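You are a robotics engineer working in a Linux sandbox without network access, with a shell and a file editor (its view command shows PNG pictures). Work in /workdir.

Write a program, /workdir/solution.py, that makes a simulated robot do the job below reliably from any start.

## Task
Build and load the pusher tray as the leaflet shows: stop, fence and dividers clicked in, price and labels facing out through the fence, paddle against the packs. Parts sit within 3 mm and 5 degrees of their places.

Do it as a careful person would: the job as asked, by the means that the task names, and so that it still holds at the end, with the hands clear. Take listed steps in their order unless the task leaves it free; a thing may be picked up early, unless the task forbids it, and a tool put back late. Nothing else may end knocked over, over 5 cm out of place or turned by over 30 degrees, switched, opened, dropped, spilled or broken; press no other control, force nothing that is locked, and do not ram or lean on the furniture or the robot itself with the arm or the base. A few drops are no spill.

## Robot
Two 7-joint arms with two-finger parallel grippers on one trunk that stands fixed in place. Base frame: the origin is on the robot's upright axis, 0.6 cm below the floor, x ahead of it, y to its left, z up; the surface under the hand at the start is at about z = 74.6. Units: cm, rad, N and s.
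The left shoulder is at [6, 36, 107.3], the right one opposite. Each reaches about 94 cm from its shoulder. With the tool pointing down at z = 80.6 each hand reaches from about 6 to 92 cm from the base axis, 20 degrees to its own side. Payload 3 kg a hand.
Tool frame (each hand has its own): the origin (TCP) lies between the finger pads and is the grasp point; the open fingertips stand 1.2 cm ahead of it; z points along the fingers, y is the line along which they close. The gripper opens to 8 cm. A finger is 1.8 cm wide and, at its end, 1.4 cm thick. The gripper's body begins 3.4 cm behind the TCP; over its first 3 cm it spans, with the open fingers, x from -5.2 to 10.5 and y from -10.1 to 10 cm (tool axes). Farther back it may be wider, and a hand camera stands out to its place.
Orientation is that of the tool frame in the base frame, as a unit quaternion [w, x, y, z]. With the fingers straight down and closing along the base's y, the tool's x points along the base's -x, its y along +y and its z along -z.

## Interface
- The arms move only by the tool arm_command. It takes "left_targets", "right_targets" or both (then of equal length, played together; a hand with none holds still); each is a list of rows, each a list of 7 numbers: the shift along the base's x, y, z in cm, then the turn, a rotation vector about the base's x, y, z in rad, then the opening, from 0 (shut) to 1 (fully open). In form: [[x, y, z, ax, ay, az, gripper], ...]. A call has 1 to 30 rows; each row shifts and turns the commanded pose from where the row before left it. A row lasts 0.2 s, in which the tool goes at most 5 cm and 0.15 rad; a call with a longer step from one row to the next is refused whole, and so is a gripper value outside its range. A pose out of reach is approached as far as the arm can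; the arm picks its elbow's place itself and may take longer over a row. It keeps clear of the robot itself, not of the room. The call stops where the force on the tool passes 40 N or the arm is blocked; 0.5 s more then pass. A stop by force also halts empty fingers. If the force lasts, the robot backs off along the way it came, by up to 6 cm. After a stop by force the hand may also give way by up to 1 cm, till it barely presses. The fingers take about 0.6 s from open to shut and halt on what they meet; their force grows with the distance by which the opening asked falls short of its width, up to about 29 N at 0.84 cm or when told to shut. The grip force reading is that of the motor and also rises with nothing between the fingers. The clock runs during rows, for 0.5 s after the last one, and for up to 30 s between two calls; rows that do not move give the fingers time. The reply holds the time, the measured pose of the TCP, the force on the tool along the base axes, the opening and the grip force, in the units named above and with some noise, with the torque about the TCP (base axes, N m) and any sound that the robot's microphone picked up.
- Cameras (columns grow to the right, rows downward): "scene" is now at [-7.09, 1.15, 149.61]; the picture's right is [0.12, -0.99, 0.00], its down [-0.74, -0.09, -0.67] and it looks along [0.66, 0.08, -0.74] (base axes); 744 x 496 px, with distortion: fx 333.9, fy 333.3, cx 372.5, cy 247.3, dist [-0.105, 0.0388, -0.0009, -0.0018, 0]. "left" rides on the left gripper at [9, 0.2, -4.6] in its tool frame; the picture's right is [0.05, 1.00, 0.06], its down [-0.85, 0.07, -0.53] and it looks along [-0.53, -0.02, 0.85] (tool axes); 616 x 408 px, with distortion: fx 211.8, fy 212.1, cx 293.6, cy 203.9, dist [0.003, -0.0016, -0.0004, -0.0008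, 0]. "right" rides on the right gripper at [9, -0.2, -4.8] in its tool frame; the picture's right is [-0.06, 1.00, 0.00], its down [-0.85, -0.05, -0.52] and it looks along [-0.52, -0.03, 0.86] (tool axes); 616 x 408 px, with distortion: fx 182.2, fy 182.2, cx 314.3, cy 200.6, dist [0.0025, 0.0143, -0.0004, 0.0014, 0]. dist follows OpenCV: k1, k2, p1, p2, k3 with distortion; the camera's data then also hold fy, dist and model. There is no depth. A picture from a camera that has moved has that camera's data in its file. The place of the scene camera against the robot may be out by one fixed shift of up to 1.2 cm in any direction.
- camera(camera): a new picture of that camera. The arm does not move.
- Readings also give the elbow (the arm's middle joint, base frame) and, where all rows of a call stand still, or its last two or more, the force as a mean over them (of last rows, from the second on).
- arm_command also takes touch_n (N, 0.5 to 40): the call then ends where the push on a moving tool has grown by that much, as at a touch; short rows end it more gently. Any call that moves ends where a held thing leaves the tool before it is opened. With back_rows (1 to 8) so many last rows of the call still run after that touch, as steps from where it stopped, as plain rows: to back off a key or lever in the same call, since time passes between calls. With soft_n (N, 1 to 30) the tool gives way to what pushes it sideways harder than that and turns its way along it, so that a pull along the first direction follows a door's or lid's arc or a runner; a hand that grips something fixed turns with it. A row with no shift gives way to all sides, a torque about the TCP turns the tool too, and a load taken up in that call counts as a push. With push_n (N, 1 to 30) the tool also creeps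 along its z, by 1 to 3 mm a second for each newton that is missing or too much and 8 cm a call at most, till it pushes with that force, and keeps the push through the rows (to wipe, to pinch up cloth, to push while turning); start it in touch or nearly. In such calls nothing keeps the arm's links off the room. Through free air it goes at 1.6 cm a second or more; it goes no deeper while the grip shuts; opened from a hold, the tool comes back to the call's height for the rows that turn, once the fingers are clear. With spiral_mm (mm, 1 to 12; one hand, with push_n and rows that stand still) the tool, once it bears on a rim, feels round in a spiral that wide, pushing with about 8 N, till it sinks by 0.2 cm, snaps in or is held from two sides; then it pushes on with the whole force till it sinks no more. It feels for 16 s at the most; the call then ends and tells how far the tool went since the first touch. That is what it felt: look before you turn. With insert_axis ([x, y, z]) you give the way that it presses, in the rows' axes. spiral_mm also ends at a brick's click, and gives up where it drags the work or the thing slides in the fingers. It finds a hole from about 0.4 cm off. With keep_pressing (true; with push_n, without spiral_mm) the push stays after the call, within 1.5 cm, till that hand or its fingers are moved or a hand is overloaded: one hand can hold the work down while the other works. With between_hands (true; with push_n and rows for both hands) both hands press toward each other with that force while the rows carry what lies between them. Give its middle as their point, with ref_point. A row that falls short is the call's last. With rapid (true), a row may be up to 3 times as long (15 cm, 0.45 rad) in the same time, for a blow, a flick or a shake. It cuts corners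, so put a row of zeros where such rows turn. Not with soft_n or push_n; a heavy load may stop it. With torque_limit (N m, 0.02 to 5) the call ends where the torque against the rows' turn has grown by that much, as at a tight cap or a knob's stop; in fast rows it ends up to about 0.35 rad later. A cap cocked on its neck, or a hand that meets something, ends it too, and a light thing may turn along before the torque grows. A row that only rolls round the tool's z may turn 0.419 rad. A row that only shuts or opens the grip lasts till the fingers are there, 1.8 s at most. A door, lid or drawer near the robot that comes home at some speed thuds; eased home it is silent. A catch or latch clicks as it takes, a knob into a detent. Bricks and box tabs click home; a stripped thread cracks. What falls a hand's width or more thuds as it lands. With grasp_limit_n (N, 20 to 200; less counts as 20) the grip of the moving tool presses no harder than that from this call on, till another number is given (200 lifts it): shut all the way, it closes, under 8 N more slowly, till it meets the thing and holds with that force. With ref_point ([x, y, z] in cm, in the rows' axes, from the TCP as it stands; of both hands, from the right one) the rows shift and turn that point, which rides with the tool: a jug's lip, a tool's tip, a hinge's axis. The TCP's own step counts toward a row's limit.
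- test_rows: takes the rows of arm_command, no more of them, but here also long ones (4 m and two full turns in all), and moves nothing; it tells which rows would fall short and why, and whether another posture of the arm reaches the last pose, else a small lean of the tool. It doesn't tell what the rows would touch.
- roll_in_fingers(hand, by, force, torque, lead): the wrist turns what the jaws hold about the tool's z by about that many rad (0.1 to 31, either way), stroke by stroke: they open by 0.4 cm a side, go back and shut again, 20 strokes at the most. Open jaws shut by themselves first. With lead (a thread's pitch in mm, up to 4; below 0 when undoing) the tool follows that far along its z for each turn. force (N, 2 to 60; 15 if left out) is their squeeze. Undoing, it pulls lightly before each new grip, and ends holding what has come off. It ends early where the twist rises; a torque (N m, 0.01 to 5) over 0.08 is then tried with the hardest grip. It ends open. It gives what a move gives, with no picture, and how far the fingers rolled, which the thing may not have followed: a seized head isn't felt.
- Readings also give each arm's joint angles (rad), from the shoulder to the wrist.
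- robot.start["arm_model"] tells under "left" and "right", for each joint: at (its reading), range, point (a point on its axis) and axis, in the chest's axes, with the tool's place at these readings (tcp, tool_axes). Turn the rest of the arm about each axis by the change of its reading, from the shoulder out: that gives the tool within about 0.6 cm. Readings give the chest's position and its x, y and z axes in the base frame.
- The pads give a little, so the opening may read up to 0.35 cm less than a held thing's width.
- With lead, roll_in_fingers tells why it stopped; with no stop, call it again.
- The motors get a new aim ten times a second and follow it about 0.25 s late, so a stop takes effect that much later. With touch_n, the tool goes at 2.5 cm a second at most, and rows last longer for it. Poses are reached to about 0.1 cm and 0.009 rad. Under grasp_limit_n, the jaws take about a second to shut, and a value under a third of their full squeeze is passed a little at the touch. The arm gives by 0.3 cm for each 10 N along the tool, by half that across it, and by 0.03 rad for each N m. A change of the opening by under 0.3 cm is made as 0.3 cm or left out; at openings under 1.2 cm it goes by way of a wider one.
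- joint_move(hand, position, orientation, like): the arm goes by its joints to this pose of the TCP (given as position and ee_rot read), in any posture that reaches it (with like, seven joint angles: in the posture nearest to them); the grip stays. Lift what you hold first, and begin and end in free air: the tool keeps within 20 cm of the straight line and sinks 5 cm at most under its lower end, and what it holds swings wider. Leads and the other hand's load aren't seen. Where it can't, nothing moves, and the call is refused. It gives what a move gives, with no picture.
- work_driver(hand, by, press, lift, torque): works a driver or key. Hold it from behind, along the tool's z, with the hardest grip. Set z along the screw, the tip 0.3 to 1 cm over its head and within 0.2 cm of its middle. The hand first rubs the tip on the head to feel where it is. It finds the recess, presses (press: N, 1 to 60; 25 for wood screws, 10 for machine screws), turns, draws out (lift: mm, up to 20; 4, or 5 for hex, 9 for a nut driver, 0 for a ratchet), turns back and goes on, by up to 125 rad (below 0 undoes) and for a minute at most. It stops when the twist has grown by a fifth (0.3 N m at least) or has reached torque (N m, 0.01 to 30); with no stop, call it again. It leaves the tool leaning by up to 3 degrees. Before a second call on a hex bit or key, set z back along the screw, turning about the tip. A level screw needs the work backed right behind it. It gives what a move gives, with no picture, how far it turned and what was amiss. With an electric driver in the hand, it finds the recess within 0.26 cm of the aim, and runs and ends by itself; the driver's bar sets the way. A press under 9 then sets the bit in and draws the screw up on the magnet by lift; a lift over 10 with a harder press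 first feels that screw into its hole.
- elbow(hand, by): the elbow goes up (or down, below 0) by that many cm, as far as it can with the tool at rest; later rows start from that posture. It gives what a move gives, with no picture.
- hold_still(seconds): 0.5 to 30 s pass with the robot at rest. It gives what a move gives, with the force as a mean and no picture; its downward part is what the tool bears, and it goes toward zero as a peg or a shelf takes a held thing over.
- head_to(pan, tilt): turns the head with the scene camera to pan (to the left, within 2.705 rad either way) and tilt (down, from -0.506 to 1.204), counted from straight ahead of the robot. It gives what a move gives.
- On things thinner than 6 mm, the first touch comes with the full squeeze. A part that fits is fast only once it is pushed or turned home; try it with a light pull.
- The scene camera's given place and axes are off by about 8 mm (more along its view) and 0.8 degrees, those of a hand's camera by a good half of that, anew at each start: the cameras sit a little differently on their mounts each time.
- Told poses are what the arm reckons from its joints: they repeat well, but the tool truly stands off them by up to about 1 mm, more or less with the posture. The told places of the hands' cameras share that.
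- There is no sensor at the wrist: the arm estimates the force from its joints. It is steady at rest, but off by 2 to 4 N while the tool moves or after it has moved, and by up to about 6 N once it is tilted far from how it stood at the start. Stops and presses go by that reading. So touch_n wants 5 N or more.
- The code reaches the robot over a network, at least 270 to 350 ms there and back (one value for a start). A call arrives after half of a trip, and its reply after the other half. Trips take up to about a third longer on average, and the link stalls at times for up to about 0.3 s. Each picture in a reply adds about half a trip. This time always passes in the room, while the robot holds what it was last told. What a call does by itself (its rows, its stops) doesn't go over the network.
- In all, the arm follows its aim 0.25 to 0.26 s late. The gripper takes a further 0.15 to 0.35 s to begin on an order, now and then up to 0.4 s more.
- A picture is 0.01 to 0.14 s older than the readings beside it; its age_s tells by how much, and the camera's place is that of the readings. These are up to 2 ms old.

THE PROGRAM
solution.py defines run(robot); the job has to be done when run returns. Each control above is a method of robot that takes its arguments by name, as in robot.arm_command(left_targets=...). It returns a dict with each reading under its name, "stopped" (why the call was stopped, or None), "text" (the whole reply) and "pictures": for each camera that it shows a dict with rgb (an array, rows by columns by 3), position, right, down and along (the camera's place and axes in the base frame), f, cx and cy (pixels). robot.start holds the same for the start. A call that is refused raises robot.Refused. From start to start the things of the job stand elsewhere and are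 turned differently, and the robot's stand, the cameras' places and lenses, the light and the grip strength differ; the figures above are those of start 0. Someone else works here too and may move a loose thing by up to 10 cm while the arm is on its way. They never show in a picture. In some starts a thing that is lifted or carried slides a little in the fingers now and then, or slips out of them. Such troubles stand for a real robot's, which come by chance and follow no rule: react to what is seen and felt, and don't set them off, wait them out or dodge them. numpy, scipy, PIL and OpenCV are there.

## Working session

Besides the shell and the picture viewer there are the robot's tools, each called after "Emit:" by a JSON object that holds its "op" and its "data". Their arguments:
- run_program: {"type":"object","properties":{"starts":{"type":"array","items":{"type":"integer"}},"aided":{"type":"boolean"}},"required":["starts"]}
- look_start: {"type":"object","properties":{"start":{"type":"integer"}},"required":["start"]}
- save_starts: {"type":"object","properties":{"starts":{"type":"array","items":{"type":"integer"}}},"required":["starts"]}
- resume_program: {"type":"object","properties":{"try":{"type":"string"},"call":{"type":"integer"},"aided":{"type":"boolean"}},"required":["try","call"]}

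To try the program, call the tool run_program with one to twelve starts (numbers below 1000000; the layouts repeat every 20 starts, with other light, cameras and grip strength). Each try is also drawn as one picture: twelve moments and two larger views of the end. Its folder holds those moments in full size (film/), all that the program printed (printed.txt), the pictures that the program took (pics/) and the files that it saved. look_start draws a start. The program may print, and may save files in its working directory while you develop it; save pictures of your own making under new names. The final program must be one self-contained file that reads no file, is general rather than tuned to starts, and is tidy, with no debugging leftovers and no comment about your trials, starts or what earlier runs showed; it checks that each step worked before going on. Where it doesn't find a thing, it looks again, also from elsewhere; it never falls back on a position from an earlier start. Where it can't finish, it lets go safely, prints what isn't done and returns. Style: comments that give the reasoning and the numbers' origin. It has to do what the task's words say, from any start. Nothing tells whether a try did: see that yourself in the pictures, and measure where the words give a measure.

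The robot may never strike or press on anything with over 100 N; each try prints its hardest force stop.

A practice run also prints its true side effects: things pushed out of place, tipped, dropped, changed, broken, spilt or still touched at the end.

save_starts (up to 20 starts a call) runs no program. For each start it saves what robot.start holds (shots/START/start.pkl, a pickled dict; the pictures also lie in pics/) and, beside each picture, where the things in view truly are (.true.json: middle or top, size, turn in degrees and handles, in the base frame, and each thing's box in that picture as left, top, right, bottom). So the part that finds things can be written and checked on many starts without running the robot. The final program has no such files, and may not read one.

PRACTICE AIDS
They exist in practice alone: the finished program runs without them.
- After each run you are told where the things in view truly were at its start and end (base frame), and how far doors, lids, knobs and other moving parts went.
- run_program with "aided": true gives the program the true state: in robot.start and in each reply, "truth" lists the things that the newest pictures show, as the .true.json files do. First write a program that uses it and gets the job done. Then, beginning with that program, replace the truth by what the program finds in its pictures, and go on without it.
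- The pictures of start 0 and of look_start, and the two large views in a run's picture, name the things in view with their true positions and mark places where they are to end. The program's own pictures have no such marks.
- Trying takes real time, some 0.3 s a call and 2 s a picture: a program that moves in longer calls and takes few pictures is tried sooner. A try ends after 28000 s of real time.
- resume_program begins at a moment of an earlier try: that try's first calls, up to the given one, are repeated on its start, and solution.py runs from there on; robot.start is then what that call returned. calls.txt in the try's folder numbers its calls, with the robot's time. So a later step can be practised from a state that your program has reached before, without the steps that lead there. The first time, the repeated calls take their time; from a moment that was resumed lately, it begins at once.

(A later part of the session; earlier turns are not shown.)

```bash
cd /workdir && cat src/g_eyes.py
```

```text
# ---------------------------------------------------------------------------------------------
# Looking: where to hold the cameras, and keeping the room's things up to date
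# ---------------------------------------------------------------------------------------------

FOUND = 0.5         # the least merit of a thing that is really there
SUPPORTED = 0.4     # the least edge support of a thing that is where it was expected
ROUGHLY = spread((2, 2, 0), (0, 0, 0.2), 0.07)
FROM_AFAR = 12, 8, 5, 3, 2, 2       # reaches for a fit that may begin a centimetre or so off
TRACK_FREEDOM = spread((0.3, 0.3, 0.01), (0.0003, 0.0003, 0.03))
# How much a part can shift and turn where it sits, along its own axes.
PLAY = {PADDLE: ((0.5, 0.02, 0.02), 0.002), SPRING: (0.1, 0.01), CARD: ((0.1, 0.05, 0.005), (0.02, 0.005, 0.01)),
        PACK: ((0.3, 0.3, 0.03), (0.005, 0.005, 0.05))}


class Eyes:
    def __init__(self, robot, room):
        self.robot, self.room = robot, room
        pictures = robot.start["pictures"]
        self.cameras = {name: Camera(name, picture) for name, picture in pictures.items()}
        self.mounts = {arm: inverse(arm.pose) @ told_pose(pictures[arm.name]) for arm in room.arms}

    def picture(self, arm=None):
        """A view from that arm's camera, or from the scene camera."""
        name = arm.name if arm else "scene"
        picture = self.robot.camera(camera=name)["pictures"][name]
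        balls = [a.balls(a.pose, a.joints, a.width) for a in self.room.arms]
        return View(self.cameras[name], picture, [(centres[0], radii) for centres, radii in balls],
                    self.area(self.room.footing.mean(axis=0) - 4 * X, 23, 42, 2).reshape(-1, 3))

    def area(self, middle, half_x, half_y, step=0.6):
        return grid((*middle[:2], self.room.table), half_x, half_y, step)

    def look(self, arm, points, bearings, elevation, distance):
        """A view of the points, as nearly as can be along one of the bearings, that steep and from that far."""
        room, points = self.room, np.reshape(points, (-1, 3))
        bearing, steep, extra, nod = np.reshape(np.meshgrid(
            bearings[0] + np.arange(0, 360, 18) * DEG, np.arange(elevation % 12 + 18, 90, 12) * DEG,
            (0, 6, 13, 22), (0, 20 * DEG)), (4, -1))
        level = np.c_[np.cos(bearing), np.sin(bearing), 0 * bearing]
        sight, along = [level * np.cos(a)[:, None] - np.outer(np.sin(a), Z) for a in (steep, steep + nod)]
        eyes = np.tile(np.eye(4), (len(level), 1, 1))
        eyes[:, :3] = np.stack([np.cross(Z, level), np.cross(along, np.cross(Z, level)), along,
                                points.mean(axis=0) - sight * (distance + extra)[:, None]], axis=2)
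        tools = eyes @ inverse(self.mounts[arm])
        joints, strain = arm.postures(tools)
        off_bearing = np.arccos(np.cos(np.subtract.outer(bearing, bearings)).max(axis=1))
        costs = 2 * strain + off_bearing / (25 * DEG) + abs(steep / DEG - elevation) / 14 + extra / 8 + nod
        for T in arm.shunned:
            costs += 3 * (np.linalg.norm((tools - T)[:, :3, 3], axis=1) < 6)
        choices = []
        for number in np.argsort(costs):
            if np.isinf(costs[number]) or len(choices) > 5 and costs[number] > sorted(choices)[5][0]:
                break
            if room.passing_gaps(arm, tools[[number]], joints[[number]])[0] > 2.5:
                hidden = self.hidden(points, eyes[number], arm.balls(tools[number], joints[number], OPEN), arm)
                choices.append((costs[number] + 8 * hidden.mean(), number))
        if not arm.load:
            arm.opening = OPEN
        for _, number in sorted(choices)[:6]:
            if room.travel(arm, tools[number]):
                return self.picture(arm)
        return None

    def hidden(self, points, eye, own_balls, arm):
        """Which points a camera at that pose would not see for the arms or the things."""
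        other, place = self.room.other(arm), eye[:3, 3]
        rays, far = unit(points - place), np.linalg.norm(points - place, axis=1)
        hidden = np.zeros(len(points), bool)
        for centres, radii in (own_balls, other.balls(other.pose, other.joints, other.width)):
            ahead = rays @ (centres[0] - place).T
            across = ((centres[0] - place) ** 2).sum(axis=1) - ahead ** 2
            hidden |= ((across < radii ** 2) & (ahead > 2.5) & (ahead < far[:, None])).any(axis=1)
        for thing in self.room.things:
            if thing.gap(points).min() > 0.05:      # not the one that is being looked at
                back = inverse(thing.pose)
                hidden |= thing.body.hides(carry(back, place), carry(back, points), 0)
        return hidden

    def sweep(self, arm, sights):
        """Views for rows of (point, bearing outward from the shoulder's, elevation, distance), in degrees."""
        self.room.park(self.room.other(arm))
        views = []
        for point, bearing, elevation, distance in sights:
            out = point - arm.shoulder
            views.append(self.look(arm, point, [np.arctan2(out[1], out[0]) + bearing * DEG * arm.side], elevation, distance))
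        return [view for view in views if view]

    def nearer_arm(self, point):
        return min(self.room.arms, key=lambda arm: np.linalg.norm(point - arm.shoulder))

    def views_of_table(self, round_):
        """Four views by each hand, of the table before the track and beside it; other ones in each round."""
        middle, views = self.room.track.middle, []
        for arm in self.room.arms:
            views += self.sweep(arm, [(middle + (x, y * arm.side, 2), bearing - 35 * round_, elevation, 36 + 4 * round_)
                                      for x, y, bearing, elevation in
                                      ((-17, 6, 20, 78), (14, 30, 0, 65), (0, 32, 50, 60), (-12, 30, 0, 75))])
        return views

    # The first look round

    def find_track_and_leaflet(self):
        """Both are large enough for the scene camera, which tells the hands where they may go."""
        room = self.room
        for head in (None, (0, 0.95), (0.35, 0.85), (-0.35, 0.85)):
            if head:
                self.robot.head_to(pan=head[0], tilt=head[1])
            scene = [self.picture()]
            found = find(Thing(TRACK, 1, np.eye(4)), TRACK.rests[:1], self.area(60 * X, 32, 45, 1), scene, [], ROUGHLY)
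            if found and found[0].merit > 0.7 * FOUND:
                room.things = found[:1]
                room.footing = box((-28, 45), 45, (0,)) + room.track.pose[:3, 3]
                if self.find_leaflet(room.track.middle + box((26,), (-15, 0, 15), (0,)), scene):
                    return
        raise Trouble("the track and the leaflet behind it are not to be seen")

    def find_leaflet(self, spots, views):
        """Seek the leaflet, which has a size of its own, near these spots. Tells whether it was found."""
        room, track = self.room, self.room.things[:1]
        pages = [page.moved(T) for page in [Thing(LEAFLET, scale, np.eye(4)) for scale in (0.97, 1.02, 1.07)]
                 for spot in spots for T in guesses(page, ONE_WAY, (*spot[:2], room.table), views, track, 1)]
        found = ranked(measure(page, views, track, ROUGHLY, FROM_AFAR) for page in pages)
        # Its three columns of drawings are much alike, so a match may be one column off.
        found += [measure(page.moved(page.pose @ shift(y=y * page.scale)), views, track, ROUGHLY, FROM_AFAR)
                  for page in found[:2] for y in (-13, 0, 13)]
        found = [page for page in ranked(found) if page.merit > FOUND and not room.clashes(page, track)]
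        note("search", found[0] if found else None, found[0] if found else None)  # DEV
        room.things[1:] = found[:1] or room.things[1:]
        return bool(found)

    def calibrate(self, round_):
        """Views from all sides give the track's pose and size, the table's height and how the cameras sit."""
        room, close = self.room, []
        track, leaflet = room.things[0], room.things[1:]
        for arm in room.arms:
            close += self.sweep(arm, [(track.middle, bearing + 15 * round_, elevation, distance) for bearing, elevation,
                                      distance in ((-55, 60, 29), (0, 45, 34), (10, 80, 25), (75, 58, 29))])
        views = close + self.views_of_table(0)
        cameras = [self.cameras[arm.name] for arm in room.arms]
        freedom = spread((3, 3, 1.5), (0.001, 0.001, 0.1), 0.07)
        for guess in find(track, TRACK.rests[:1], self.area(track.middle, 14, 14, 1), close, [], ROUGHLY)[:1] + [track]:
            guess = guess.moved(guess.pose)
            fit({guess: freedom}, close, leaflet, (24, 16, 10, 6, 4), cameras)
            # Only the rail tells the track's front from its rear.
            guess = ranked(measure(guess.moved(guess.pose @ way), close, []) for way in TWO_WAYS)[0]
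            fit({guess: freedom}, close, leaflet, (4, 3, 2), cameras)
            # Only views from farther off tell a small track from cameras that sit farther back.
            fit({guess: freedom}, views, leaflet, (7, 5, 4, 3, 3, 2, 2, 2), cameras)
            note("calibrate", track, guess, guess.scale)  # DEV
            if guess.support > 0.6 and len(close) > 5:
                track.resize(guess.scale)
                track.pose = pose(guess.pose[:3, 3]) @ turn(np.arctan2(guess.pose[1, 0], guess.pose[0, 0]) * Z)
                room.table = room.footing[:, 2] = track.pose[2, 3]
                return views
            for owner in [*cameras, *views]:
                owner.error = np.eye(4)
        raise Trouble("the track could not be measured")

    def find_parts(self, views):
        """Find the loose parts, the plainest first, so that each is out of the way of the next search."""
        room = self.room
        missing = [Thing(kind, room.track.scale, np.eye(4)) for kind in
                   (DIVIDER, DIVIDER, PADDLE, STOP, SPRING_HOLDER, CARD_HOLDER, PACK, PACK, PACK, FENCE)]
        for round_ in range(3):
            views = self.views_of_table(round_) if round_ else views
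            found = []
            for thing in missing:
                if self.search(thing, self.area(room.track.middle, 34, 56), views):
                    room.things.append(thing)
                    found.append(thing)
            for thing in found:     # once more, now that it is known what hides what
                self.search(thing, self.area(thing.middle, 1.2, 1.2), views)
                missing.remove(thing)
            if not missing:
                break
        for kind, holder_kind, seat in ((SPRING, SPRING_HOLDER, SPRING_IN_HOLDER), (CARD, CARD_HOLDER, CARD_IN_HOLDER)):
            for holder in room.of_kind(holder_kind):
                room.things.append(Thing(kind, holder.scale, holder.pose @ holder.sized(seat)))
                room.things[-1].base = holder
        if missing:
            raise Trouble("not found: " + ", ".join(thing.kind.name for thing in missing))
        room.footing = np.vstack([carry(thing.pose, thing.body.corners) for thing in room.things])
        room.footing[:, 2], room.unseen = room.table, 0

    # Looking again

    def search(self, thing, area, views, fallen=False):
        """Seek a thing in an area of the table. Tells whether it was found.

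        Mostly it lies on its usual face; else on another; and if it fell, maybe on or against other things.
        """
        room, rests = self.room, thing.kind.rests
        usual = rests[int(thing.kind in (FENCE, STOP))]
        others = room.besides(thing)
        found = find(thing, [usual], area, views, others)
        if thing.kind is not TRACK and (fallen or not found or found[0].merit < 0.6):
            for rest in rests:
                for candidate in find(thing, [rest], area, views, others) if rest is not usual else ():
                    candidate.merit -= 0 if fallen else 0.1
                    found.append(candidate)
        for candidate in ranked(found)[:6] if fallen else ():
            found.append(measure(tumbled(candidate, views, others), views, others, ANYHOW))
            found[-1].merit -= 0.03     # the freer fit is always a little better
        for candidate in found:     # what fell may have gone into a socket, which the shapes leave out
            candidate.merit -= room.clashes(candidate, others) * (0.08 if fallen else 1)
        best = next(iter(ranked(found)), None)
        note("search", thing, best)  # DEV
        if not best or best.merit < FOUND:
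            return False
        thing.base = None
        room.move(thing, best.pose)
        return True

    def confirm(self, thing, views):
        """Whether the views show the thing about where it was; if so, its pose is brought up to date."""
        if not views or thing.base and not self.confirm(thing.base, views):
            return False
        if thing.kind is TRACK:
            freedom = TRACK_FREEDOM
        elif thing.base:
            freedom = spread(*PLAY.get(thing.kind, (0.1, 0.01)), frame=thing.pose)
        else:
            freedom = ON_TABLE
        seen = measure(thing, views, self.room.things, freedom, (6, 4, 3, 2) if thing.base else (10, 6, 4, 3, 2))
        note("confirm", thing, seen, seen.merit, facing(seen, views, self.room.besides(thing)))  # DEV
        if seen.support < SUPPORTED:
            return False
        self.room.move(thing, seen.pose)
        return True

    def strayed(self, view):
        """The loose things that this view should show well, and does not."""
        room = self.room
        for thing in room.things:
            if not thing.base and thing.kind not in (LEAFLET, TRACK, SPRING, CARD) and not room.holder(thing):
                others, points = room.besides(thing), carry(thing.pose, thing.look.points[::4])
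                clear = sample(view.uncovered(others), view.project(points)).mean()
                if clear > 0.8 and unit(view.eye - thing.middle)[2] > 0.45:
                    if agreement(thing, [view], others) < 0.25:
                        note("STRAYED", thing, None, agreement(thing, [view], others))  # DEV
                        yield thing

    def locate(self, thing):
        """Find a thing that is not where it was: first from close above that place, then on the whole table."""
        around = np.r_[thing.middle[:2], self.room.table + 2]
        for round_ in range(4):
            if round_ < 2:
                views = self.sweep(self.nearer_arm(around), [(around, bearing + 40 * round_, elevation, 30)
                                                             for bearing, elevation in ((-50, 58), (0, 85), (50, 58))])
                area = self.area(around, 18, 18)
            else:
                views, area = self.views_of_table(round_ - 2), self.area(self.room.track.middle, 34, 56)
            if not views:
                continue
            if thing.base:
                near, carrier = best_views(thing.middle, views), thing.carrier
                if (self.confirm(carrier, near) or self.search(carrier, area, views)) and self.confirm(thing, near):
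                    return
            if self.search(thing, area, views, fallen=True):
                return
        raise Trouble(f"the {thing.kind.name} is nowhere to be seen")

    def find_lost(self):
        while self.room.lost:
            self.locate(self.room.lost[-1])
            self.room.lost.pop()

    def read_card(self, card):
        """Turn the card's pose so that its printed side, which has the green band, is where it is seen."""
        arm, views = self.nearer_arm(card.middle), []
        self.room.park(self.room.other(arm))
        sides = [card.moved(card.pose @ way) for way in TWO_WAYS]
        bearings = [np.arctan2(side.pose[1, 1], side.pose[0, 1]) for side in sides]
        others = [t for t in self.room.things if t not in (card, card.base)]
        for _ in range(3):
            view = self.look(arm, carry(card.pose, card.look.points[::6]), bearings, 40, 18)
            if not view or not self.confirm(card, [view]):
                return False
            front = card.moved(card.pose @ TWO_WAYS[int((view.eye - card.middle) @ card.pose[:3, 1] > 0)])
            band = carry(front.pose, card.scale * (grid(0, 2.5, 0.5, 0.25).reshape(-1, 3)[:, [0, 2, 1]] + (0, -0.1, 4.6)))
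            shown = view.sees(band, others)
            if shown.mean() > 0.5 and unit(front.middle - view.eye) @ front.pose[:3, 1] > 0.25:
                green = sample(view.map_of("green"), view.project(band[shown])).mean()
                note("card", card, None, green)  # DEV
                card.pose = front.pose @ TWO_WAYS[int(green < 0.2)]
                return True
            arm.shunned.append(arm.pose)
        return False

    def views_of_load(self, arm):
        """The hand's own camera sees a flat part edge on; the other hand looks at its face."""
        load = arm.load
        bearings = np.arctan2(arm.pose[1, 1], arm.pose[0, 1]) + np.array([25, -25, 155, -155]) * DEG
        points = carry(load.pose, load.look.points[::max(1, len(load.look.points) // 30)])
        views = [self.look(self.room.other(arm), points, bearings, 35, 22), self.picture(arm)]
        arm.check_load()
        return [view for view in views if view]

    def measure_load(self, arm, views, with_track):
        """See how the load sits in the fingers, in which it may have slid. Tells whether it was seen.

        The track is measured in the same views, so that errors of the cameras' poses cancel.
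        """
        room, load = self.room, arm.load
        others = [t for t in room.things if t not in (load, room.track)]
        turning = load.kind is not SPRING       # it is round, so that its turn neither shows nor matters

        def fitted(start, give, reaches):
            slip = spread((0.6 * give, 0.05, 0.6 * give), (0.015, 0.12 * give * turning, 0.015), frame=arm.pose)
            slip[:3, 3:6] = np.cross(slip[3:6, 3:6].T, (start - arm.pose)[:3, 3]).T     # it turns about the pads
            pair = load.moved(start), room.track.moved(room.track.pose)
            fit(dict(zip(pair, (slip, TRACK_FREEDOM)[:1 + with_track])), views, others, reaches)
            return pair

        seen, track = fitted(load.pose, 0.25, (6, 4, 3, 2, 2))
        first = seen  # DEV
        if seen.support < 0.72:
            turned = [arm.pose @ turn(angle * turning * Y) @ arm.hold for angle in np.arange(-15, 16) * 6 * DEG]
            offsets = lattice(3, 0, 3) @ arm.pose[:3, :3].T
            number, offset = np.unravel_index(match(load, turned, offsets, views, others).argmax(), (31, len(offsets)))
            starts = [load.pose, pose(offsets[offset]) @ turned[number], turned[13], turned[17],
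                      up(-0.7, load.pose), up(-1.5, load.pose)]
            slid = max((fitted(T, 1, FROM_AFAR) for T in starts), key=lambda pair: pair[0].support)
            if slid[0].support > max(seen.support + 0.05, 0.5):
                seen, track = slid
        note("load", load, seen, first.support, track.support if with_track else 0)  # DEV
        if seen.support < SUPPORTED or with_track and track.support < SUPPORTED:
            return False
        arm.hold = inverse(arm.pose) @ seen.pose
        room.move(load, seen.pose)
        room.move(room.track, track.pose)
        return True
```

```bash
cd /workdir && cat src/f_plan.py src/e_room.py
```

```text
# ---------------------------------------------------------------------------------------------
# Choosing grasps. A thing that lies on the wrong face, or within the wrong arm's reach, is set
# down on the way and taken anew; a pack that leaves the hand no room is set aside first.
# ---------------------------------------------------------------------------------------------

FINGERTIP = 1.2     # ahead of the TCP
SLACK = 0.6         # least room between open fingers and a thing, both sides together
BRUSHING = 0.6      # a hand that comes nearer than this to a pack might knock it over
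DETOUR = 4.0        # cost of one more move; a barely usable grasp costs about as much

# grasp: the tool's pose in the thing's frame as it lies. hold: the thing's pose in the shut hand.
# taker: the move by which the other hand takes the thing over, if the place is in the air.
Move = collections.namedtuple("Move", "arm grasp hold width place final blockers taker", defaults=(None, False, [], None))


class Grasps:
    """Tool poses in a thing's frame, each with the width between the fingers and a cost."""

    def __init__(self, rows):
        self.tools, self.widths, self.costs = map(np.array, zip(*rows))

    def move(self, arm, number, **more):
        return Move(arm, self.tools[number], inverse(self.tools[number]), self.widths[number])._replace(**more)


def pinches_of(thing):
    """Each pinch of the thing, from all round its closing axis, as far as the thing leaves room."""
    pad = np.array([(x, 0, z) for x in np.linspace(-0.8, 0.8, 7) for z in np.linspace(-0.4, 1.1, 7)])
    for point, axis, width, cost in thing.kind.pinches:
        width, ahead = width * thing.scale, np.roll(axis, 1)
        tools = [thing.sized(pose(point, np.c_[np.cross(y, ahead), y, ahead])) @ turn(angle * Y)
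                 for y in (axis, -axis) for angle in np.arange(0, 360, 5) * DEG]
        # The hand has to stay clear of the thing's other parts even if it comes 2 mm off.
        centres, radii = hand_balls([T @ shift(x, 0, 0.15) for T in tools for x in (-0.15, 0.15)], width + 0.2)
        for tool, gap in zip(tools, (thing.body.gap(centres) - radii).reshape(len(tools), -1).min(axis=1)):
            covered = (thing.body.gap(carry(tool, pad + (width / 2 - 0.05) * Y)) < 0).mean() if gap > 0.03 else 0
            if covered > 0.2:
                yield tool, width, cost + (1 - covered) ** 2


def presses_on(spot, angles=range(0, 360, 15), leans=range(-30, 31, 10)):
    """Poses of the shut hand with its fingertips on a spot, given as a pose whose z points out of the thing."""
    return Grasps((spot @ turn(angle * DEG * Z) @ DOWN @ turn(lean * DEG * Y) @ shift(0.8 * np.sign(lean), 0, -FINGERTIP),
                   0, abs(lean) / 8) for angle in angles for lean in leans)


def grasp_costs(room, thing, grasps, places, movable=(), wanted=True, slant=0.4):
    """Cost of each grasp (place by arm by grasp) with the thing at each place; infinite where it can't be.

    slant is the sine of the angle by which the fingers may close off the level; at 1 the hand may point anywhere.
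    """
    tools = np.reshape(places, (-1, 1, 4, 4)) @ grasps.tools
    costs = np.full((len(places), 2, len(grasps.tools)), np.inf)
    lean, off_level = np.arccos(np.clip(-tools[..., 2, 2], -1, 1)), abs(tools[..., 2, 1])
    place, grasp = np.nonzero(wanted & ((lean < 73 * DEG) & (off_level < slant) | (slant == 1)))
    centres, radii = hand_balls(tools[place, grasp], grasps.widths[grasp] + SLACK)
    over_table = (centres[..., 2] - radii).min(axis=1) - room.table
    usable = over_table > (-0.2 if thing.kind is DIVIDER else 0.1)     # beside a divider, the fingers feel for it
    gaps = np.zeros(len(place))
    others = room.besides(thing) if room.holder(thing) else room.things
    gaps[usable] = room.gaps_to([t for t in others if t not in (thing, *movable)], centres[usable], radii)
    usable &= gaps > 0.05
    if not usable.any():
        return costs
    place, grasp, centres = place[usable], grasp[usable], centres[usable]
    base = grasps.costs[grasp] + lean[place, grasp] ** 2 + 0.3 / (gaps[usable] + 0.1) + 0.1 / np.maximum(over_table[usable], 0.1)
    for other in movable:
        gaps = room.gaps_to([other], centres, radii)
        base += np.where(gaps < BRUSHING, 1.5 * DETOUR, 0.2 * (FAR - gaps))
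    for number, arm in enumerate(room.arms):
        joints, strain = arm.postures(tools[place, grasp])
        links, sizes = arm.balls(tools[place, grasp], joints, 0)
        links, sizes = links[:, len(radii):], sizes[len(radii):]
        gaps = np.minimum(room.gaps_to(room.things, links, sizes), (links[..., 2] - sizes).min(axis=1) - room.table)
        for T in arm.shunned:       # what went wrong once is not tried again while there is another way
            strain += 2 * (np.linalg.norm((tools[place, grasp] - T) * [3, 3, 3, 1], axis=(1, 2)) < 1)
        costs[place, number, grasp] = np.where(gaps > 1, base + 1.5 * strain, np.inf)
    return costs


def ways_to_take(thing):
    """How the thing may be taken to lie, in its own frame, and at what cost."""
    yield from ((way, 0) for way in thing.kind.ways)
    if thing.kind is CARD:
        # At the very end of the arm's reach the hand has to lean across the card. The fingers
        # then tip the card, and its light holder rocks a little till the card is out.
        pinch = thing.sized(pose(CARD.pinches[0][0]))
        for angle in (-20, -15, -10, -5, 5, 10, 15, 20):
            yield pinch @ turn(angle * DEG * X) @ inverse(pinch), abs(angle) * DETOUR / 5


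def plan(room, thing, goals, drawbacks=0, movable=()):
    """The next move on the cheapest way that takes the thing to one of the goals, each with its drawback; or None."""
    holder = room.holder(thing)
    rows = list(pinches_of(thing))
    grasps = Grasps(rows + [(inverse(holder.hold), holder.width, 0)] if holder else rows)
    ways, extra = map(np.array, zip(*ways_to_take(thing)))
    if holder:
        take = np.full((1, 2, len(grasps.tools)), np.inf)
        take[0, room.arms.index(holder), -1] = 0
    else:
        take = grasp_costs(room, thing, grasps, thing.pose @ ways, movable, slant=0.9) + extra[:, None, None]

    places = goals
    onward = put = grasp_costs(room, thing, grasps, goals, movable) + np.reshape(drawbacks, (-1, 1, 1))
    # A single stop needs only the grasps that work at either end; more stops need them all.
    at_ends = np.isfinite(np.concatenate([take, put])).any(axis=(0, 1))
    for stops, wanted, worth in ((1, at_ends, DETOUR), (3, True, 3 * DETOUR)) if thing.kind is not CARD else ():
        if (take.min(axis=0) + onward.min(axis=0, initial=np.inf)).min() > take.min() + put.min(initial=np.inf) + worth:
            rests = room.resting_places(thing)
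            there = grasp_costs(room, thing, grasps, rests, movable, wanted)
            if holder and np.isinf(there[..., -1]).all():
                # It has slid so that the hand would meet the table first: it is let go from just above.
                held = np.arange(len(grasps.tools)) == len(rows)
                there = np.minimum(there, grasp_costs(room, thing, grasps, up(1.5, np.array(rests)), movable, held))
            places, onward = goals + rests, put
            for _ in range(stops):
                remaining = (there + onward.min(axis=0)).min(axis=(1, 2)) + DETOUR
                onward = np.concatenate([put, there + remaining[:, None, None]])

    total = take.min(axis=0) + onward.min(axis=0, initial=np.inf)
    if np.isinf(total.min()):
        return plan_handover(room, thing, grasps, take[0], put.min(axis=0, initial=np.inf))
    arm, grasp = np.unravel_index(total.argmin(), total.shape)
    way, place, tool = ways[take[:, arm, grasp].argmin()], onward[:, arm, grasp].argmin(), grasps.tools[grasp]
    hand = hand_balls([thing.pose @ way @ tool, places[place] @ tool], grasps.widths[grasp] + SLACK)
    plan.cost = (total.min(), take[:, arm, grasp].min())  # DEV
    return grasps.move(room.arms[arm], grasp, grasp=way @ tool, place=places[place], final=place < len(goals),
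                       blockers=[other for other in movable if room.gaps_to([other], *hand).min() < BRUSHING])


def plan_handover(room, thing, grasps, take, put):
    """A divider on its side can't be turned up on the table: one hand holds it up, and the other takes it."""
    gives, gets = [np.isfinite(costs).any(axis=0) for costs in (take, put)]
    if thing.kind is not DIVIDER or not gives.any() or not gets.any():
        return None
    places = [shift(46, y, room.table + 25) @ turn(angle * DEG * Z) for y in (-8, 8) for angle in range(0, 360, 30)]
    give = (take + grasp_costs(room, thing, grasps, places, (), gives, slant=1))[..., gives]
    get = (put + grasp_costs(room, thing, grasps, places, (), gets))[..., gets]
    takers = hand_balls(grasps.tools[gets], 3)
    clear = [gaps_between(*takers, *hand_balls(tool, OPEN)) > PASSING for tool in grasps.tools[gives]]
    total = give[..., None] + get[:, ::-1, None] + np.where(clear, 0, np.inf)
    for _ in range(40):
        place, number, first, second = np.unravel_index(total.argmin(), total.shape)
        if np.isinf(total.min()):
            break
        plan.cost = (total.min(), 0)  # DEV
        moves = [grasps.move(room.arms[number], np.flatnonzero(gives)[first], place=places[place]),
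                 grasps.move(room.arms[1 - number], np.flatnonzero(gets)[second], place=places[place])]
        balls = [m.arm.balls(m.place @ m.grasp, m.arm.postures(m.place @ m.grasp)[0], m.width) for m in moves]
        if gaps_between(*balls[0], *balls[1]) > PASSING:
            return moves[0]._replace(taker=moves[1])
        total[place, number, first] = np.inf
    return None


def nudges(room, thing):
    """How fingertips on a thing's top can move it, as (their poses, the thing's poses on the way, drawback)."""
    if thing.kind is PACK and abs(thing.pose[2, 1]) > 0.8:
        # On its face a pack is too wide for the jaws. Fingertips that press toward a lower edge, 19
        # degrees off square so that they don't skid, can roll it over that edge; at 64 degrees it tips.
        side = np.sign(thing.pose[2, 1])
        for z, inward, drawback in ((0, 1, 0), (9.5, -1, 2 * DETOUR)):
            edge, axis = thing.sized(shift(0, -2.3 * side, z)), -side * inward * X
            spot = thing.sized(shift(0, 2.3 * side, z + 2.2 * inward)) @ turn((19 * inward - 90) * side * DEG * X)
            yield (presses_on(spot @ shift(z=0.2), (90, 270), (0,)),
                   [thing.pose @ edge @ turn(angle * DEG * axis) @ inverse(edge) for angle in range(0, 81, 10)], drawback)
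    top = np.r_[thing.middle[:2], carry(thing.pose, thing.body.corners)[:, 2].max()]
    drags = []
    for angle, length in itertools.product(np.arange(0, 360, 20) * DEG, (4, 8, 14)):
        path = [pose(turn(angle * Z)[:3, 0] * far) @ thing.pose for far in np.linspace(0, length, 8)]
        gaps, overhang = room.gaps_at(thing, path), room.overhang(carry(path[-1], thing.body.middle))
        if gaps.min() > min(gaps[0], 0.4) - 0.15 and overhang < max(room.overhang(thing.middle) - 2, -1.5):
            drags.append((path, 4 * DETOUR + room.crowding(thing, path[-1]) - gaps[-1] + max(overhang, 0)))
    for path, drawback in sorted(drags, key=lambda drag: drag[1])[:4]:
        yield presses_on(inverse(thing.pose) @ pose(top), leans=(-20, 0, 20)), path, drawback


def card_costs(room, card, places, goal):
    """For each place of the card, the cost of taking it to the goal in one move, packs aside."""
    grasps, packs = Grasps(pinches_of(card)), room.of_kind(PACK)
    costs = grasp_costs(room, card, grasps, places, packs) + grasp_costs(room, card, grasps, [goal], packs)
    return costs.min(axis=(1, 2))


def within_one_reach(room, card, goal):
    return np.isfinite(card_costs(room, card, [card.pose @ way for way, _ in ways_to_take(card)], goal)).any()


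def handing_places(room, card, goal):
    """Places for the card's holder from which one hand can take the card to the goal, with their costs."""
    places = room.resting_places(card.base)
    return places, card_costs(room, card, [T @ inverse(card.base.pose) @ card.pose for T in places], goal)
# ---------------------------------------------------------------------------------------------
# Keeping clear
# ---------------------------------------------------------------------------------------------

FAR = 4.0           # gaps wider than this are all alike
PASSING = 2.2       # gap kept at speed: the arm lags behind its aim and rounds corners
TALLEST = 11.0      # no part of the kit stands higher


class Room:
    """What is known to be in the way: the table, the things on it and the two arms."""

    def __init__(self, arms, table):
        self.arms, self.table = arms, table
        self.things = []
        self.lost = []          # those of them that have to be sought anew
        self.footing = box((20, 110), 50, (table,))     # the part of the table on which the kit lies
        self.unseen = TALLEST   # until the table is surveyed, a pack may be anywhere

    def other(self, arm):
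        return self.arms[self.arms[0] is arm]

    def of_kind(self, kind):
        return [thing for thing in self.things if thing.kind is kind]

    @property
    def track(self):
        return self.things[0]

    def holder(self, thing):
        return next((arm for arm in self.arms if arm.load is thing), None)

    def move(self, thing, to):
        """Note that a thing, with all that sits in it, is now at that pose."""
        for rider in self.things:
            if rider.base is thing:
                self.move(rider, to @ inverse(thing.pose) @ rider.pose)
        thing.pose = to

    def besides(self, thing):
        """All things but this one and what sits in it."""
        return [t for t in self.things if thing is None or thing not in (t, t.base)]

    def clashes(self, thing, others):
        """Whether the thing would lie partly inside the table or another thing."""
        points = carry(thing.pose, thing.look.points)
        return points[:, 2].min() < self.table - 0.5 or any(
            (other.look.gap(carry(inverse(other.pose), points)) < -0.35).any() for other in others)

    def overhang(self, spots):
        """How far spots lie outside the footing. The table's edges are not known, but it lies under that."""
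        sides = ConvexHull(self.footing[:, :2]).equations
        return (spots[..., :2] @ sides[:, :2].T + sides[:, 2]).max(axis=-1)

    def gaps_at(self, thing, places):
        """The gaps that the thing would leave to the others at these places."""
        points = thing.body.points[::5]
        return self.gaps_to(self.besides(thing), np.array([carry(T, points) for T in places]), 0)

    def resting_places(self, thing):
        """Poses in which the thing can be left on free spots of the table."""
        if thing.kind is CARD:      # it can't be picked off the bare table
            return [holder.pose @ way @ thing.sized(CARD_IN_HOLDER) for holder in self.of_kind(CARD_HOLDER) for way in TWO_WAYS]
        spots = grid(self.footing.mean(axis=0), 40, 60, 1.5).reshape(-1, 3)
        spots = spots[self.overhang(spots) < -1.5]
        room = np.min([t.gap(spots) for t in self.things], axis=0)
        rests = thing.kind.rests[:{PADDLE: 3, FENCE: 3, STOP: 3, PACK: 2, DIVIDER: 2}.get(thing.kind, 1)]
        places = []
        for _ in range(12):
            spot = spots[room.argmax()]
            room[np.linalg.norm(spots - spot, axis=1) < 10] = 0
            places += [thing.resting(rest, spot, angle) for rest in rests for angle in np.arange(0, 360, 30) * DEG]
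        return [T for T, gap in zip(places, self.gaps_at(thing, places)) if gap > 2]

    def crowding(self, thing, place):
        """How much the thing would hinder a hand, 10 cm wide to each side, at the other parts."""
        middle = carry(place, thing.body.middle)
        return sum(max(0, 17 - t.gap(middle)) / 2 for t in self.things
                   if t is not thing and t.kind in (TRACK, PADDLE, SPRING, FENCE, STOP, CARD, DIVIDER))

    def gaps_to(self, things, centres, radii):
        """For each row of balls, its least gap to the things and to the room around the table."""
        x, y, z = np.moveaxis(centres, 2, 0).copy()
        radii = np.broadcast_to(radii, x.shape)
        # There may be a wall right behind the kit, and signs as tall as the leaflet on the next tables.
        low, high = self.footing.min(axis=0), self.footing.max(axis=0)
        aside, height = np.maximum(low[1] - y, y - high[1]), z - self.table
        around = np.minimum(high[0] + 8 - x, np.maximum(height - 30, 0.7 * (height + 11 - aside)))
        gaps = np.minimum(around - radii, FAR)
        within = radii + FAR
        for thing in things:
            corners = carry(thing.pose, thing.body.corners)
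            middle, half = (corners.max(axis=0) + corners.min(axis=0)) / 2, np.ptp(corners, axis=0) / 2
            near = np.nonzero((abs(x - middle[0]) - half[0] < within) & (abs(y - middle[1]) - half[1] < within)
                              & (z - middle[2] - half[2] < within))
            gaps[near] = np.minimum(gaps[near], thing.gap(centres[near]) - radii[near])
        return gaps.min(axis=1)

    def gaps_to_other_arm(self, arm, centres, radii):
        other = self.other(arm)
        return gaps_between(centres, radii, *other.balls(other.pose, other.joints, other.width))

    def passing_gaps(self, arm, tools, joints):
        """Least gaps of the arm, with what it holds, to everything else, for each tool pose."""
        others = self.besides(arm.load)
        centres, radii = arm.balls(tools, joints, max(arm.width, arm.opening))
        gaps = [self.gaps_to(others, centres, radii), self.gaps_to_other_arm(arm, centres, radii),
                (centres[..., 2] - radii).min(axis=1) - self.table - self.unseen]
        if arm.load:
            points = np.array([carry(T @ arm.hold, arm.load.body.points[::3]) for T in tools])
            gaps += [self.gaps_to(others, points, 0), points[..., 2].min(axis=1) - self.table]
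        return np.min(gaps, axis=0)

    def route(self, arm, goal):
        """The lowest clear way to the goal: straight up, across by the joints, and straight down.

        Gives the tool poses at both ends of the way across and the postures along it, or None.
        """
        ends, (last, strain) = (arm.aim, goal), arm.postures(goal)
        if np.isinf(strain[0]):
            return None
        at_ends = self.passing_gaps(arm, ends, [arm.joints, last[0]])
        for height in min(T[2, 3] for T in ends) + np.array([0, 3, 6, 9, 13, 17, 22, 28, 35]):
            (rise, rising), (fall, falling) = arm.climb(arm.aim, height, arm.joints), arm.climb(goal, height)
            # Legs of one radian at most keep the tool as near to their chords as joint_move wants.
            legs = 1 + int(abs(falling[-1] - rising[-1])[:6].max())
            arched = min(rise[-1][2, 3], fall[-1][2, 3]) < height - 1       # an end is too far off to be raised
            keys = np.linspace(rising[-1], falling[-1], 1 + max(legs, 3 * arched))
            if arched:
                keys[1:-1] = [arm.climb(T, height, q)[1][-1] for T, q in zip(arm.forward(keys)[0], keys)][1:-1]
            # So many cm, at most, does the hand move for one radian of each joint.
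            count = 1 + int((abs(np.diff(keys, axis=0)) * [80, 80, 60, 60, 35, 35, 12]).max() / 2.5)
            across = np.vstack([np.linspace(a, b, 1 + count)[1:] for a, b in zip(keys, keys[1:])])
            tools, joints = np.array([*rise, *arm.forward(across)[0][:-1], *fall]), [*rising, *across[:-1], *falling]
            # Near its ends, a way need be no freer than the end itself.
            wanted = np.min([np.minimum(PASSING, gap - 0.3 + 0.12 * np.linalg.norm((tools - end)[:, :2, 3], axis=1))
                             for gap, end in zip(at_ends, ends)], axis=0)
            if (self.passing_gaps(arm, tools, joints) >= wanted).all():
                return rise[-1], fall[-1], keys[1:]
        return None

    def travel(self, arm, goal, then=()):
        """Take the arm to the goal. Tells whether there is a way, and it reaches the poses meant to follow."""
        route = self.route(arm, goal)
        if not route:
            return False
        lifted, over, postures = route
        pace, stopped = 0.5 if arm.load else 0.8, None
        if lifted[2, 3] > arm.aim[2, 3] or not arm.load and abs(arm.width - arm.opening) > 0.3:
            stopped = arm.go(lifted, pace=pace)
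        stopped = stopped or arm.swing(postures, over)
        if not stopped and over[2, 3] > goal[2, 3]:
            stopped = arm.go(goal, pace=pace)
        distance, angle = apart(arm.pose, goal)
        if stopped or distance > 1 or angle > 3 * DEG:
            arm.aim = arm.pose
            arm.shunned += [] if stopped else [goal, *then]
            raise Trouble(stopped or f"the {arm.name} arm fell short")
        return not then or arm.can_follow(then)

    def park(self, arm):
        if not arm.parked() and not self.travel(arm, arm.parking):
            arm.feel(shift(z=8) @ arm.aim, step=0.5, force=10)
            if not self.travel(arm, arm.parking):
                raise Trouble(f"the {arm.name} arm has no way out")

    def make_way(self, arm, tools):
        """Park the other arm if it is near any of these tool poses."""
        joints = arm.postures(tools)[0]
        if not self.other(arm).load and self.gaps_to_other_arm(arm, *arm.balls(tools, joints, OPEN)).min() < PASSING:
            self.park(self.other(arm))

    def bring(self, arm, goal, then=()):
        """Travel, with the other arm out of the way; an empty hand may start afresh from its parking place."""
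        self.make_way(arm, [goal, *then])
        for first in [None] + [a for a in (self.other(arm), arm) if not a.load]:
            if first:
                self.park(first)
            if self.travel(arm, goal, then):
                return
        arm.shunned += [goal, *then]
        raise Trouble(f"the {arm.name} arm has no clear way")
```

```bash
cd /workdir && cat src/d_arm.py; cat dev/n.sh dev/c.py dev/ed.py dev/show.py dev/near.py
```

```text
# ---------------------------------------------------------------------------------------------
# The arms
# ---------------------------------------------------------------------------------------------

OPEN = 8.0                      # the gripper's full opening
ROW_CM, ROW_RAD, ROWS = 4.8, 0.145, 30      # just under what arm_command takes
DOWN = pose(axes=np.diag([-1.0, 1, -1]))    # fingers down, camera toward the robot


def beads(*strings):
    """Balls (x, y, z, radius) that overlap along each (from, to, radius)."""
    return np.array([(*centre, radius) for a, b, radius in strings
                     for centre in np.linspace(a, b, 1 + int(np.ceil(np.linalg.norm(np.subtract(b, a))
                                                                     / max(radius, 0.9))))])


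# The hand as balls in the tool frame; a finger's y counts from its pad.
FINGER = beads(*[((x, 0.3, z), (x, 1.1, z), 0.3) for x in (-0.63, 0, 0.63) for z in (0.93, 0.2)],
               ((0, 0.95, -0.6), (0, 0.95, -0.6), 0.95), ((0, 1.2, -1.7), (0, 1.5, -2.8), 1.15))
HAND = beads(((0, -8.5, -5.4), (0, 8.5, -5.4), 2.1), ((0, -7.5, -9), (0, 7.5, -9), 3.0),       # body
             *[((x, -0.7, z), (x, 0.7, z), 0.7) for x, z in ((-4.6, -5.1), (-4.6, -7.5))],      # rear block
             ((-3.8, 0, -6), (-3.8, 0, -6.8), 1.4),
             *[((x, -0.7, z), (x, 0.7, z), 0.7) for x, z in ((8.55, -5.4), (9.9, -6.8))],       # camera
             ((8.3, 0, -5.9), (9.1, 0, -6.9), 1.2), ((7, 0, -7.6), (4, 0, -8.7), 1.4),
             ((0, 0, -13), (0, 0, -27), 4.7), ((0, -6.8, -13.5), (0, 6.8, -13.5), 2.6))         # wrist


def hand_balls(tools, width):
    """Centres (pose by ball) and radii of the balls of a hand, open by one width or one for each pose."""
    balls = np.vstack([FINGER, FINGER * [1, -1, 1, 1], HAND])
    outward = np.repeat([0.5, -0.5, 0], [len(FINGER), len(FINGER), len(HAND)])[:, None] * Y
    tools = np.reshape(tools, (-1, 4, 4))
    centres = balls[:, :3] + np.reshape(width, (-1, 1, 1)) * outward
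    return centres @ tools[:, :3, :3].transpose(0, 2, 1) + tools[:, None, :3, 3], balls[:, 3]


def gaps_between(centres, radii, theirs, sizes):
    """For each row of one arm's balls, the gap to the other's. The robot itself holds them 2 cm apart."""
    mine, big = radii > 0.9, sizes > 0.9
    between = cdist(centres[:, mine].reshape(-1, 3), theirs[0, big]) - sizes[big]
    return (between.min(axis=1).reshape(len(centres), -1) - radii[mine]).min(axis=1) - 2


class Trouble(Exception):
    """A step did not go as planned."""


class Arm:
    """One arm: its model, its latest readings and its moves."""

    def __init__(self, robot, name, listen):
        self.robot, self.name, self.listen = robot, name, listen
        self.side = 1 if name == "left" else -1
        model = robot.start["arm_model"][name]
        chest = pose(robot.start["chest position"], np.transpose(robot.start["chest axes"]))
        self.zero = np.array(model["at"])
        self.low, self.high = np.transpose(model["range"])
        self.points, self.axes = carry(chest, model["point"]), unit(model["axis"]) @ chest[:3, :3].T
        self.tool = chest @ pose(model["tcp"], Rotation.from_matrix(np.transpose(model["tool_axes"])).as_matrix())
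        self.shoulder = self.points[0]
        self.read(robot.start)
        self.aim, self.opening = self.pose, self.width      # what was last commanded
        self.load = self.hold = None                        # the thing held, and its pose in the tool frame
        self.gripped = 0                                    # its width
        self.shunned = []                                   # tool poses at which something went wrong
        # Beside the table and high up, the hand is out of the other's way and of the scene camera's.
        self.parking = shift(38, 62 * self.side, 110) @ turn(0.6 * self.side * Z) @ DOWN

    def read(self, reply):
        w, x, y, z = reply[self.name + "_ee_rot"]
        self.pose = pose(reply[self.name + "_position"], Rotation.from_quat([x, y, z, w]).as_matrix())
        self.joints = np.array(reply[self.name + "_joint angles"])
        self.width = reply[self.name + "_width"]
        self.force = np.array(reply.get(self.name + "_mean force", reply[self.name + "_wrist_force"]))

    def parked(self):
        return apart(self.pose, self.parking)[0] < 1

    def holding(self):
        return self.load is not None and self.width > 0.4 * self.gripped

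    def check_load(self):
        if not self.holding():
            raise Trouble(f"the {self.load.kind.name} has slipped out of the fingers")

    def forward(self, joints):
        """Tool poses, and each joint's point and axis, for rows of joint angles."""
        T = np.tile(np.eye(4), (len(joints), 1, 1))
        points, axes = [], []
        for point, axis, angle in zip(self.points, self.axes, (joints - self.zero).T):
            points.append(T[:, :3, :3] @ point + T[:, :3, 3])
            axes.append(T[:, :3, :3] @ axis)
            T[:, :3, :3] = T[:, :3, :3] @ Rotation.from_rotvec(np.outer(angle, axis)).as_matrix()
            T[:, :3, 3] = points[-1] - T[:, :3, :3] @ point
        return T @ self.tool, np.stack(points, axis=1), np.stack(axes, axis=1)

    def postures(self, tools, joints=None):
        """Joint angles for tool poses, and how strained they are: elbow up, or nearest to those given.

        The strain is near 0 in an easy posture, and infinite out of reach. It is 1 and more near a
        joint's end, a straight elbow, a straight wrist, the head's post or the other arm's foot.
        """
        tools = np.array(tools).reshape(-1, 4, 4)
        middle = (self.low + self.high) / 2
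        upright = np.array([0, 0, 1, 0, 0.05, 0, 0]) * (joints is None)
        if joints is None:
            joints = np.tile([0, 0.3, 0, 2.0, 0, 0.85, middle[6]], (len(tools), 1))
            out = tools[:, :3, 3] - 20 * tools[:, :3, 2] - self.shoulder
            joints[:, 0] = np.arctan2(out[:, 1], out[:, 0]) * self.axes[0, 2]
            now, _, axes = self.forward(joints)
            twist = Rotation.from_matrix(tools[:, :3, :3] @ now[:, :3, :3].transpose(0, 2, 1)).as_quat()
            joints[:, 6] += 2 * np.arctan2((twist[:, :3] * axes[:, 6]).sum(axis=1), twist[:, 3])
        for bias in [0.03] * 7 + [0] * 5:
            now, points, axes = self.forward(joints)
            # 30 cm weigh as much as one radian.
            miss = np.c_[(tools - now)[:, :3, 3] / 30,
                         Rotation.from_matrix(tools[:, :3, :3] @ now[:, :3, :3].transpose(0, 2, 1)).as_rotvec()]
            J = np.concatenate([np.cross(axes, now[:, None, :3, 3] - points) / 30, axes], axis=2)
            pull = bias * upright
            step = np.linalg.solve(J @ J.transpose(0, 2, 1) + np.diag(pull + 0.003 + bias),
                                   J @ miss[..., None] - (pull * joints)[..., None])[..., 0]
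            joints = joints + step / np.maximum(1, abs(step).max(axis=1, keepdims=True) / 0.6)
            joints[:, 6] = (joints[:, 6] - middle[6] + np.pi) % (2 * np.pi) - np.pi + middle[6]
        spare = np.minimum(joints - self.low, self.high - joints).min(axis=1)
        posts = [(-12, 0), self.shoulder[:2] * [1, -1]]
        off_body = cdist(points[:, [3, 5], :2].reshape(-1, 2), posts).reshape(-1, 4).min(axis=1)
        nearness = [1.3 - spare / 0.4, 2.6 - joints[:, 3] / 0.4, 1 - joints[:, 5] / 0.35, (joints[:, 4] / 1.5) ** 2,
                    (27 - off_body) / 4]
        reached = (np.linalg.norm(miss, axis=1) < 0.004) & (spare > 0.06) & (off_body > 20)
        return joints, np.where(reached, (np.maximum(nearness, 0) ** 2).sum(axis=0), np.inf)

    def climb(self, tool, height, joints=None):
        """Tool poses and joint angles from that pose straight up to the height, or as far as the arm reaches."""
        lift = max(height - tool[2, 3], 0)
        tools = [up(z, tool) for z in np.linspace(0, lift, 1 + int(np.ceil(lift / 2)))]
        joints, strain = self.postures(tools, None if joints is None else np.tile(joints, (len(tools), 1)))
        count = 1 + np.isfinite(strain[1:]).cumprod().sum()
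        return tools[:count], joints[:count]

    def balls(self, tools, joints, width):
        """Centres (pose by ball) and radii of balls that fill the hand and the arm."""
        tools = np.reshape(tools, (-1, 4, 4))
        points = self.forward(np.reshape(joints, (-1, 7)))[1]
        behind_wrist = tools[:, :3, 3] - 20.7 * tools[:, :3, 2]
        centres, radii = [[part] for part in hand_balls(tools, width)]
        for a, b, count, radius in ((behind_wrist, points[:, 5], 3, 5.5), (points[:, 5], points[:, 3], 8, 8.0),
                                    (points[:, 3], points[:, 1], 5, 9.0)):
            centres.append(np.linspace(a, b, count, axis=1))
            radii.append(np.full(count, radius))
        return np.concatenate(centres, axis=1), np.concatenate(radii)

    def rows(self, poses, pace):
        rows, last = [], self.aim
        for goal in poses:
            step = step_between(last, goal)
            length = max(np.linalg.norm(step[:3]) / ROW_CM, np.linalg.norm(step[3:]) / ROW_RAD)
            count = max(1, int(np.ceil(length / pace)))
            rows += [[*map(float, step / count), float(np.clip(self.opening / OPEN, 0, 1))]] * count
            last = goal
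        return rows

    def can_follow(self, poses):
        """Ask the robot whether it reaches all along these poses."""
        try:
            reply = self.robot.test_rows(**{self.name + "_targets": self.rows(poses, np.inf)})
        except self.robot.Refused:
            return False
        return "every row is in reach" in reply["text"]

    def take_in(self, reply):
        """Note the reply to a move. Tells why the move stopped early, if it did."""
        self.listen(reply)
        if reply["stopped"]:
            self.aim = self.pose
            if "left the tool" in reply["stopped"]:     # the fingers are still closing on nothing
                self.listen(self.robot.hold_still(seconds=1.5))
        return reply["stopped"]

    def go(self, *poses, pace=1.0, **options):
        """Move through the poses at that share of full speed. Tells why it stopped early, if it did."""
        rows = self.rows(poses, pace)
        for first in range(0, len(rows), ROWS):
            stopped = self.take_in(self.robot.arm_command(**{self.name + "_targets": rows[first:first + ROWS]}, **options))
            if stopped:
                return stopped
        self.aim = poses[-1]
        return None

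    def swing(self, postures, goal):
        """Move by the joints through the postures, the last being the goal's. Tells why it stopped early, if it did.

        Rows would leave the posture to the arm, whose shoulder then drifts till it turns over.
        """
        for posture, tool in zip(postures, [*self.forward(postures)[0][:-1], goal]):
            orientation = np.roll(Rotation.from_matrix(tool[:3, :3]).as_quat(), 1)
            try:
                stopped = self.take_in(self.robot.joint_move(hand=self.name, position=tool[:3, 3].tolist(),
                                                             orientation=orientation.tolist(), like=posture.tolist()))
            except self.robot.Refused:
                note("refused", None, None, *tool[:3, 3])  # DEV
                stopped = self.go(*self.forward(np.linspace(self.joints, posture, 9))[0][1:-1], tool, pace=0.6)
            if stopped:
                return stopped
            self.aim = tool
        return None

    def set_opening(self, opening, **options):
        self.opening = opening
        return self.go(self.aim, **options)

    def aim_for(self, goal):
        """What to command for that goal, given how far the tool now stands off its aim."""
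        return stepped(self.aim, step_between(self.pose, goal))

    def settle(self, goal, within=0.03):
        """Take out the millimetre by which friction in the joints leaves the tool short of its aim."""
        for _ in range(5):
            distance, angle = apart(self.pose, goal)
            if max(distance, 8 * angle) < within or distance > 0.6:
                break
            self.go(stepped(self.aim, 0.8 * step_between(self.pose, goal)))

    def feel(self, goal, step=0.12, force=6):
        """Go toward the goal by that step a row, till something is touched. Tells whether it was."""
        for _ in range(4):
            before = self.pose
            if not self.go(goal, pace=step / ROW_CM, touch_n=force):
                return False
            # The force is only estimated, so a touch counts once the tool can't get on.
            if apart(before, self.pose)[0] < 0.1 or self.load and not self.holding():
                break
        return True
#!/bin/sh
# n.sh RUN:START from to
awk -v a=$2 -v b=$3 '$1>=a && $1<=b' /workdir/runs/$(echo $1 | sed 's/:/_start/')/notes.txt | grep -v -e strayed | sed 's/  */ /g' | cut -c1-150
# c.py RUN:START hand from to
import pickle,sys,glob,numpy as np
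np.set_printoptions(precision=2,suppress=True,linewidth=170)
d='/workdir/runs/'+sys.argv[1].replace(':','_start'); h={'l':'left','r':'right'}[sys.argv[2]]
calls=[l for l in pickle.load(open(d+'/log.pkl','rb')) if l[0]!='test_rows']
r=list(map(int,sys.argv[3:]))
for a,b in zip(r[::2],r[1::2]):
  for i in range(a,min(b+1,len(calls))):
    n,kw,x=calls[i]
    if n=='camera': print(i,'cam',kw['camera']); continue
    if 'refused' in x: print(i,n,x); continue
    if kw.get('hand',h)!=h or n=='arm_command' and h+'_targets' not in kw: continue
    print(i,n[:5],len(kw.get(h+'_targets',[])),x['time'],np.array(x[h+'_position']),'w',x[h+'_width'],'g',x[h+'_grip_force'],'F',np.array(x[h+'_wrist_force']),(x['stopped'] or '')[22:60],x.get('heard') or '')
def sub(f,a,b):
    f='/workdir/src/'+f; s=open(f).read(); assert s.count(a)==1,(f,a[:60],s.count(a)); open(f,'w').write(s.replace(a,b))
def between(f,a,b,new):
    f='/workdir/src/'+f; s=open(f).read(); assert s.count(a)==1,(f,a[:60],s.count(a)); i=s.index(a); j=s.index(b,i) if b else len(s); open(f,'w').write(s[:i]+new+s[j:])
# show.py RUN:START kind call[,call..] [kind calls ...]  -> overlays of the state after these calls
exec(open('/workdir/dev/lib.py').read())
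os.path.exists("/workdir/tmp/m.png") and os.remove("/workdir/tmp/m.png"); ims=[]; a=sys.argv[1:]
while a:
    if ':' in a[0]: r=Replay(a.pop(0))
    kind,calls=a.pop(0),[int(x) for x in a.pop(0).split(',')]
    calls=[n for n in calls if r.calls[n][0]=="camera"]; R=r.at(calls[-1],True); vs=[r.view(n) for n in calls]
    st=[x for x in r.states if x[1]>=calls[-1] and x[3] is not None and R.things[x[3]].kind.name.endswith(kind)]
    t=R.things[st[0][3]] if st else [t for t in R.things if t.kind.name.endswith(kind)][0]
    if st and len(st[0])>5 and st[0][5] is not None: t.pose=st[0][5]
    fit({t.moved(t.pose):spread(0,0)},vs,[o for o in R.things if o is not t],(2,))
    for n,v in zip(calls,vs):
        im=edge_crop(v,t,R.things,pad=int(os.environ.get('PAD',14))); cv2.putText(im,'%s %d'%(r.d.split('start')[-1],n),(3,14),0,.5,(255,255,0),1); ims.append(im)
sheet(ims,min(4,len(ims)))
# near.py RUN:START name from to [size] : plain crops round the true place of a thing in each picture
exec(open('/workdir/dev/lib.py').read())
a=sys.argv[1:]; ims=[]
while a:
    r=Replay(a.pop(0)); name=a.pop(0); lo,hi=int(a.pop(0)),int(a.pop(0)); R=r.at(hi,True)
    st=[x for x in r.states if x[1]>=lo and x[3] is not None and name in R.things[x[3]].kind.name]; me=R.things[st[0][3]]
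    for n in range(lo,hi+1):
        if r.calls[n][0]!='camera': continue
        v=r.view(n); c=[x for x in v.truth or [] if NAMES.get(x['name']) is me.kind]
        if c: x=min(c,key=lambda x:np.linalg.norm(me.middle-x['centre'])); at=np.array(x['centre']); print(n,x['centre'],x['size'],x['yaw'],x['tilt'],x['foot_top_z'],round(R.table,2))
        elif v.truth: continue
        else: at=me.middle
        im=crop(v,[me.moved(pose(at-me.middle)@me.pose)],int(os.environ.get('S',300)),int(os.environ.get('PAD',20)),dots=False); cv2.putText(im,'%s %d'%(r.d.split('start')[-1],n),(3,14),0,.5,(255,255,0),1); ims.append(im)
sheet(ims,min(int(os.environ.get('C',4)),len(ims)))
```

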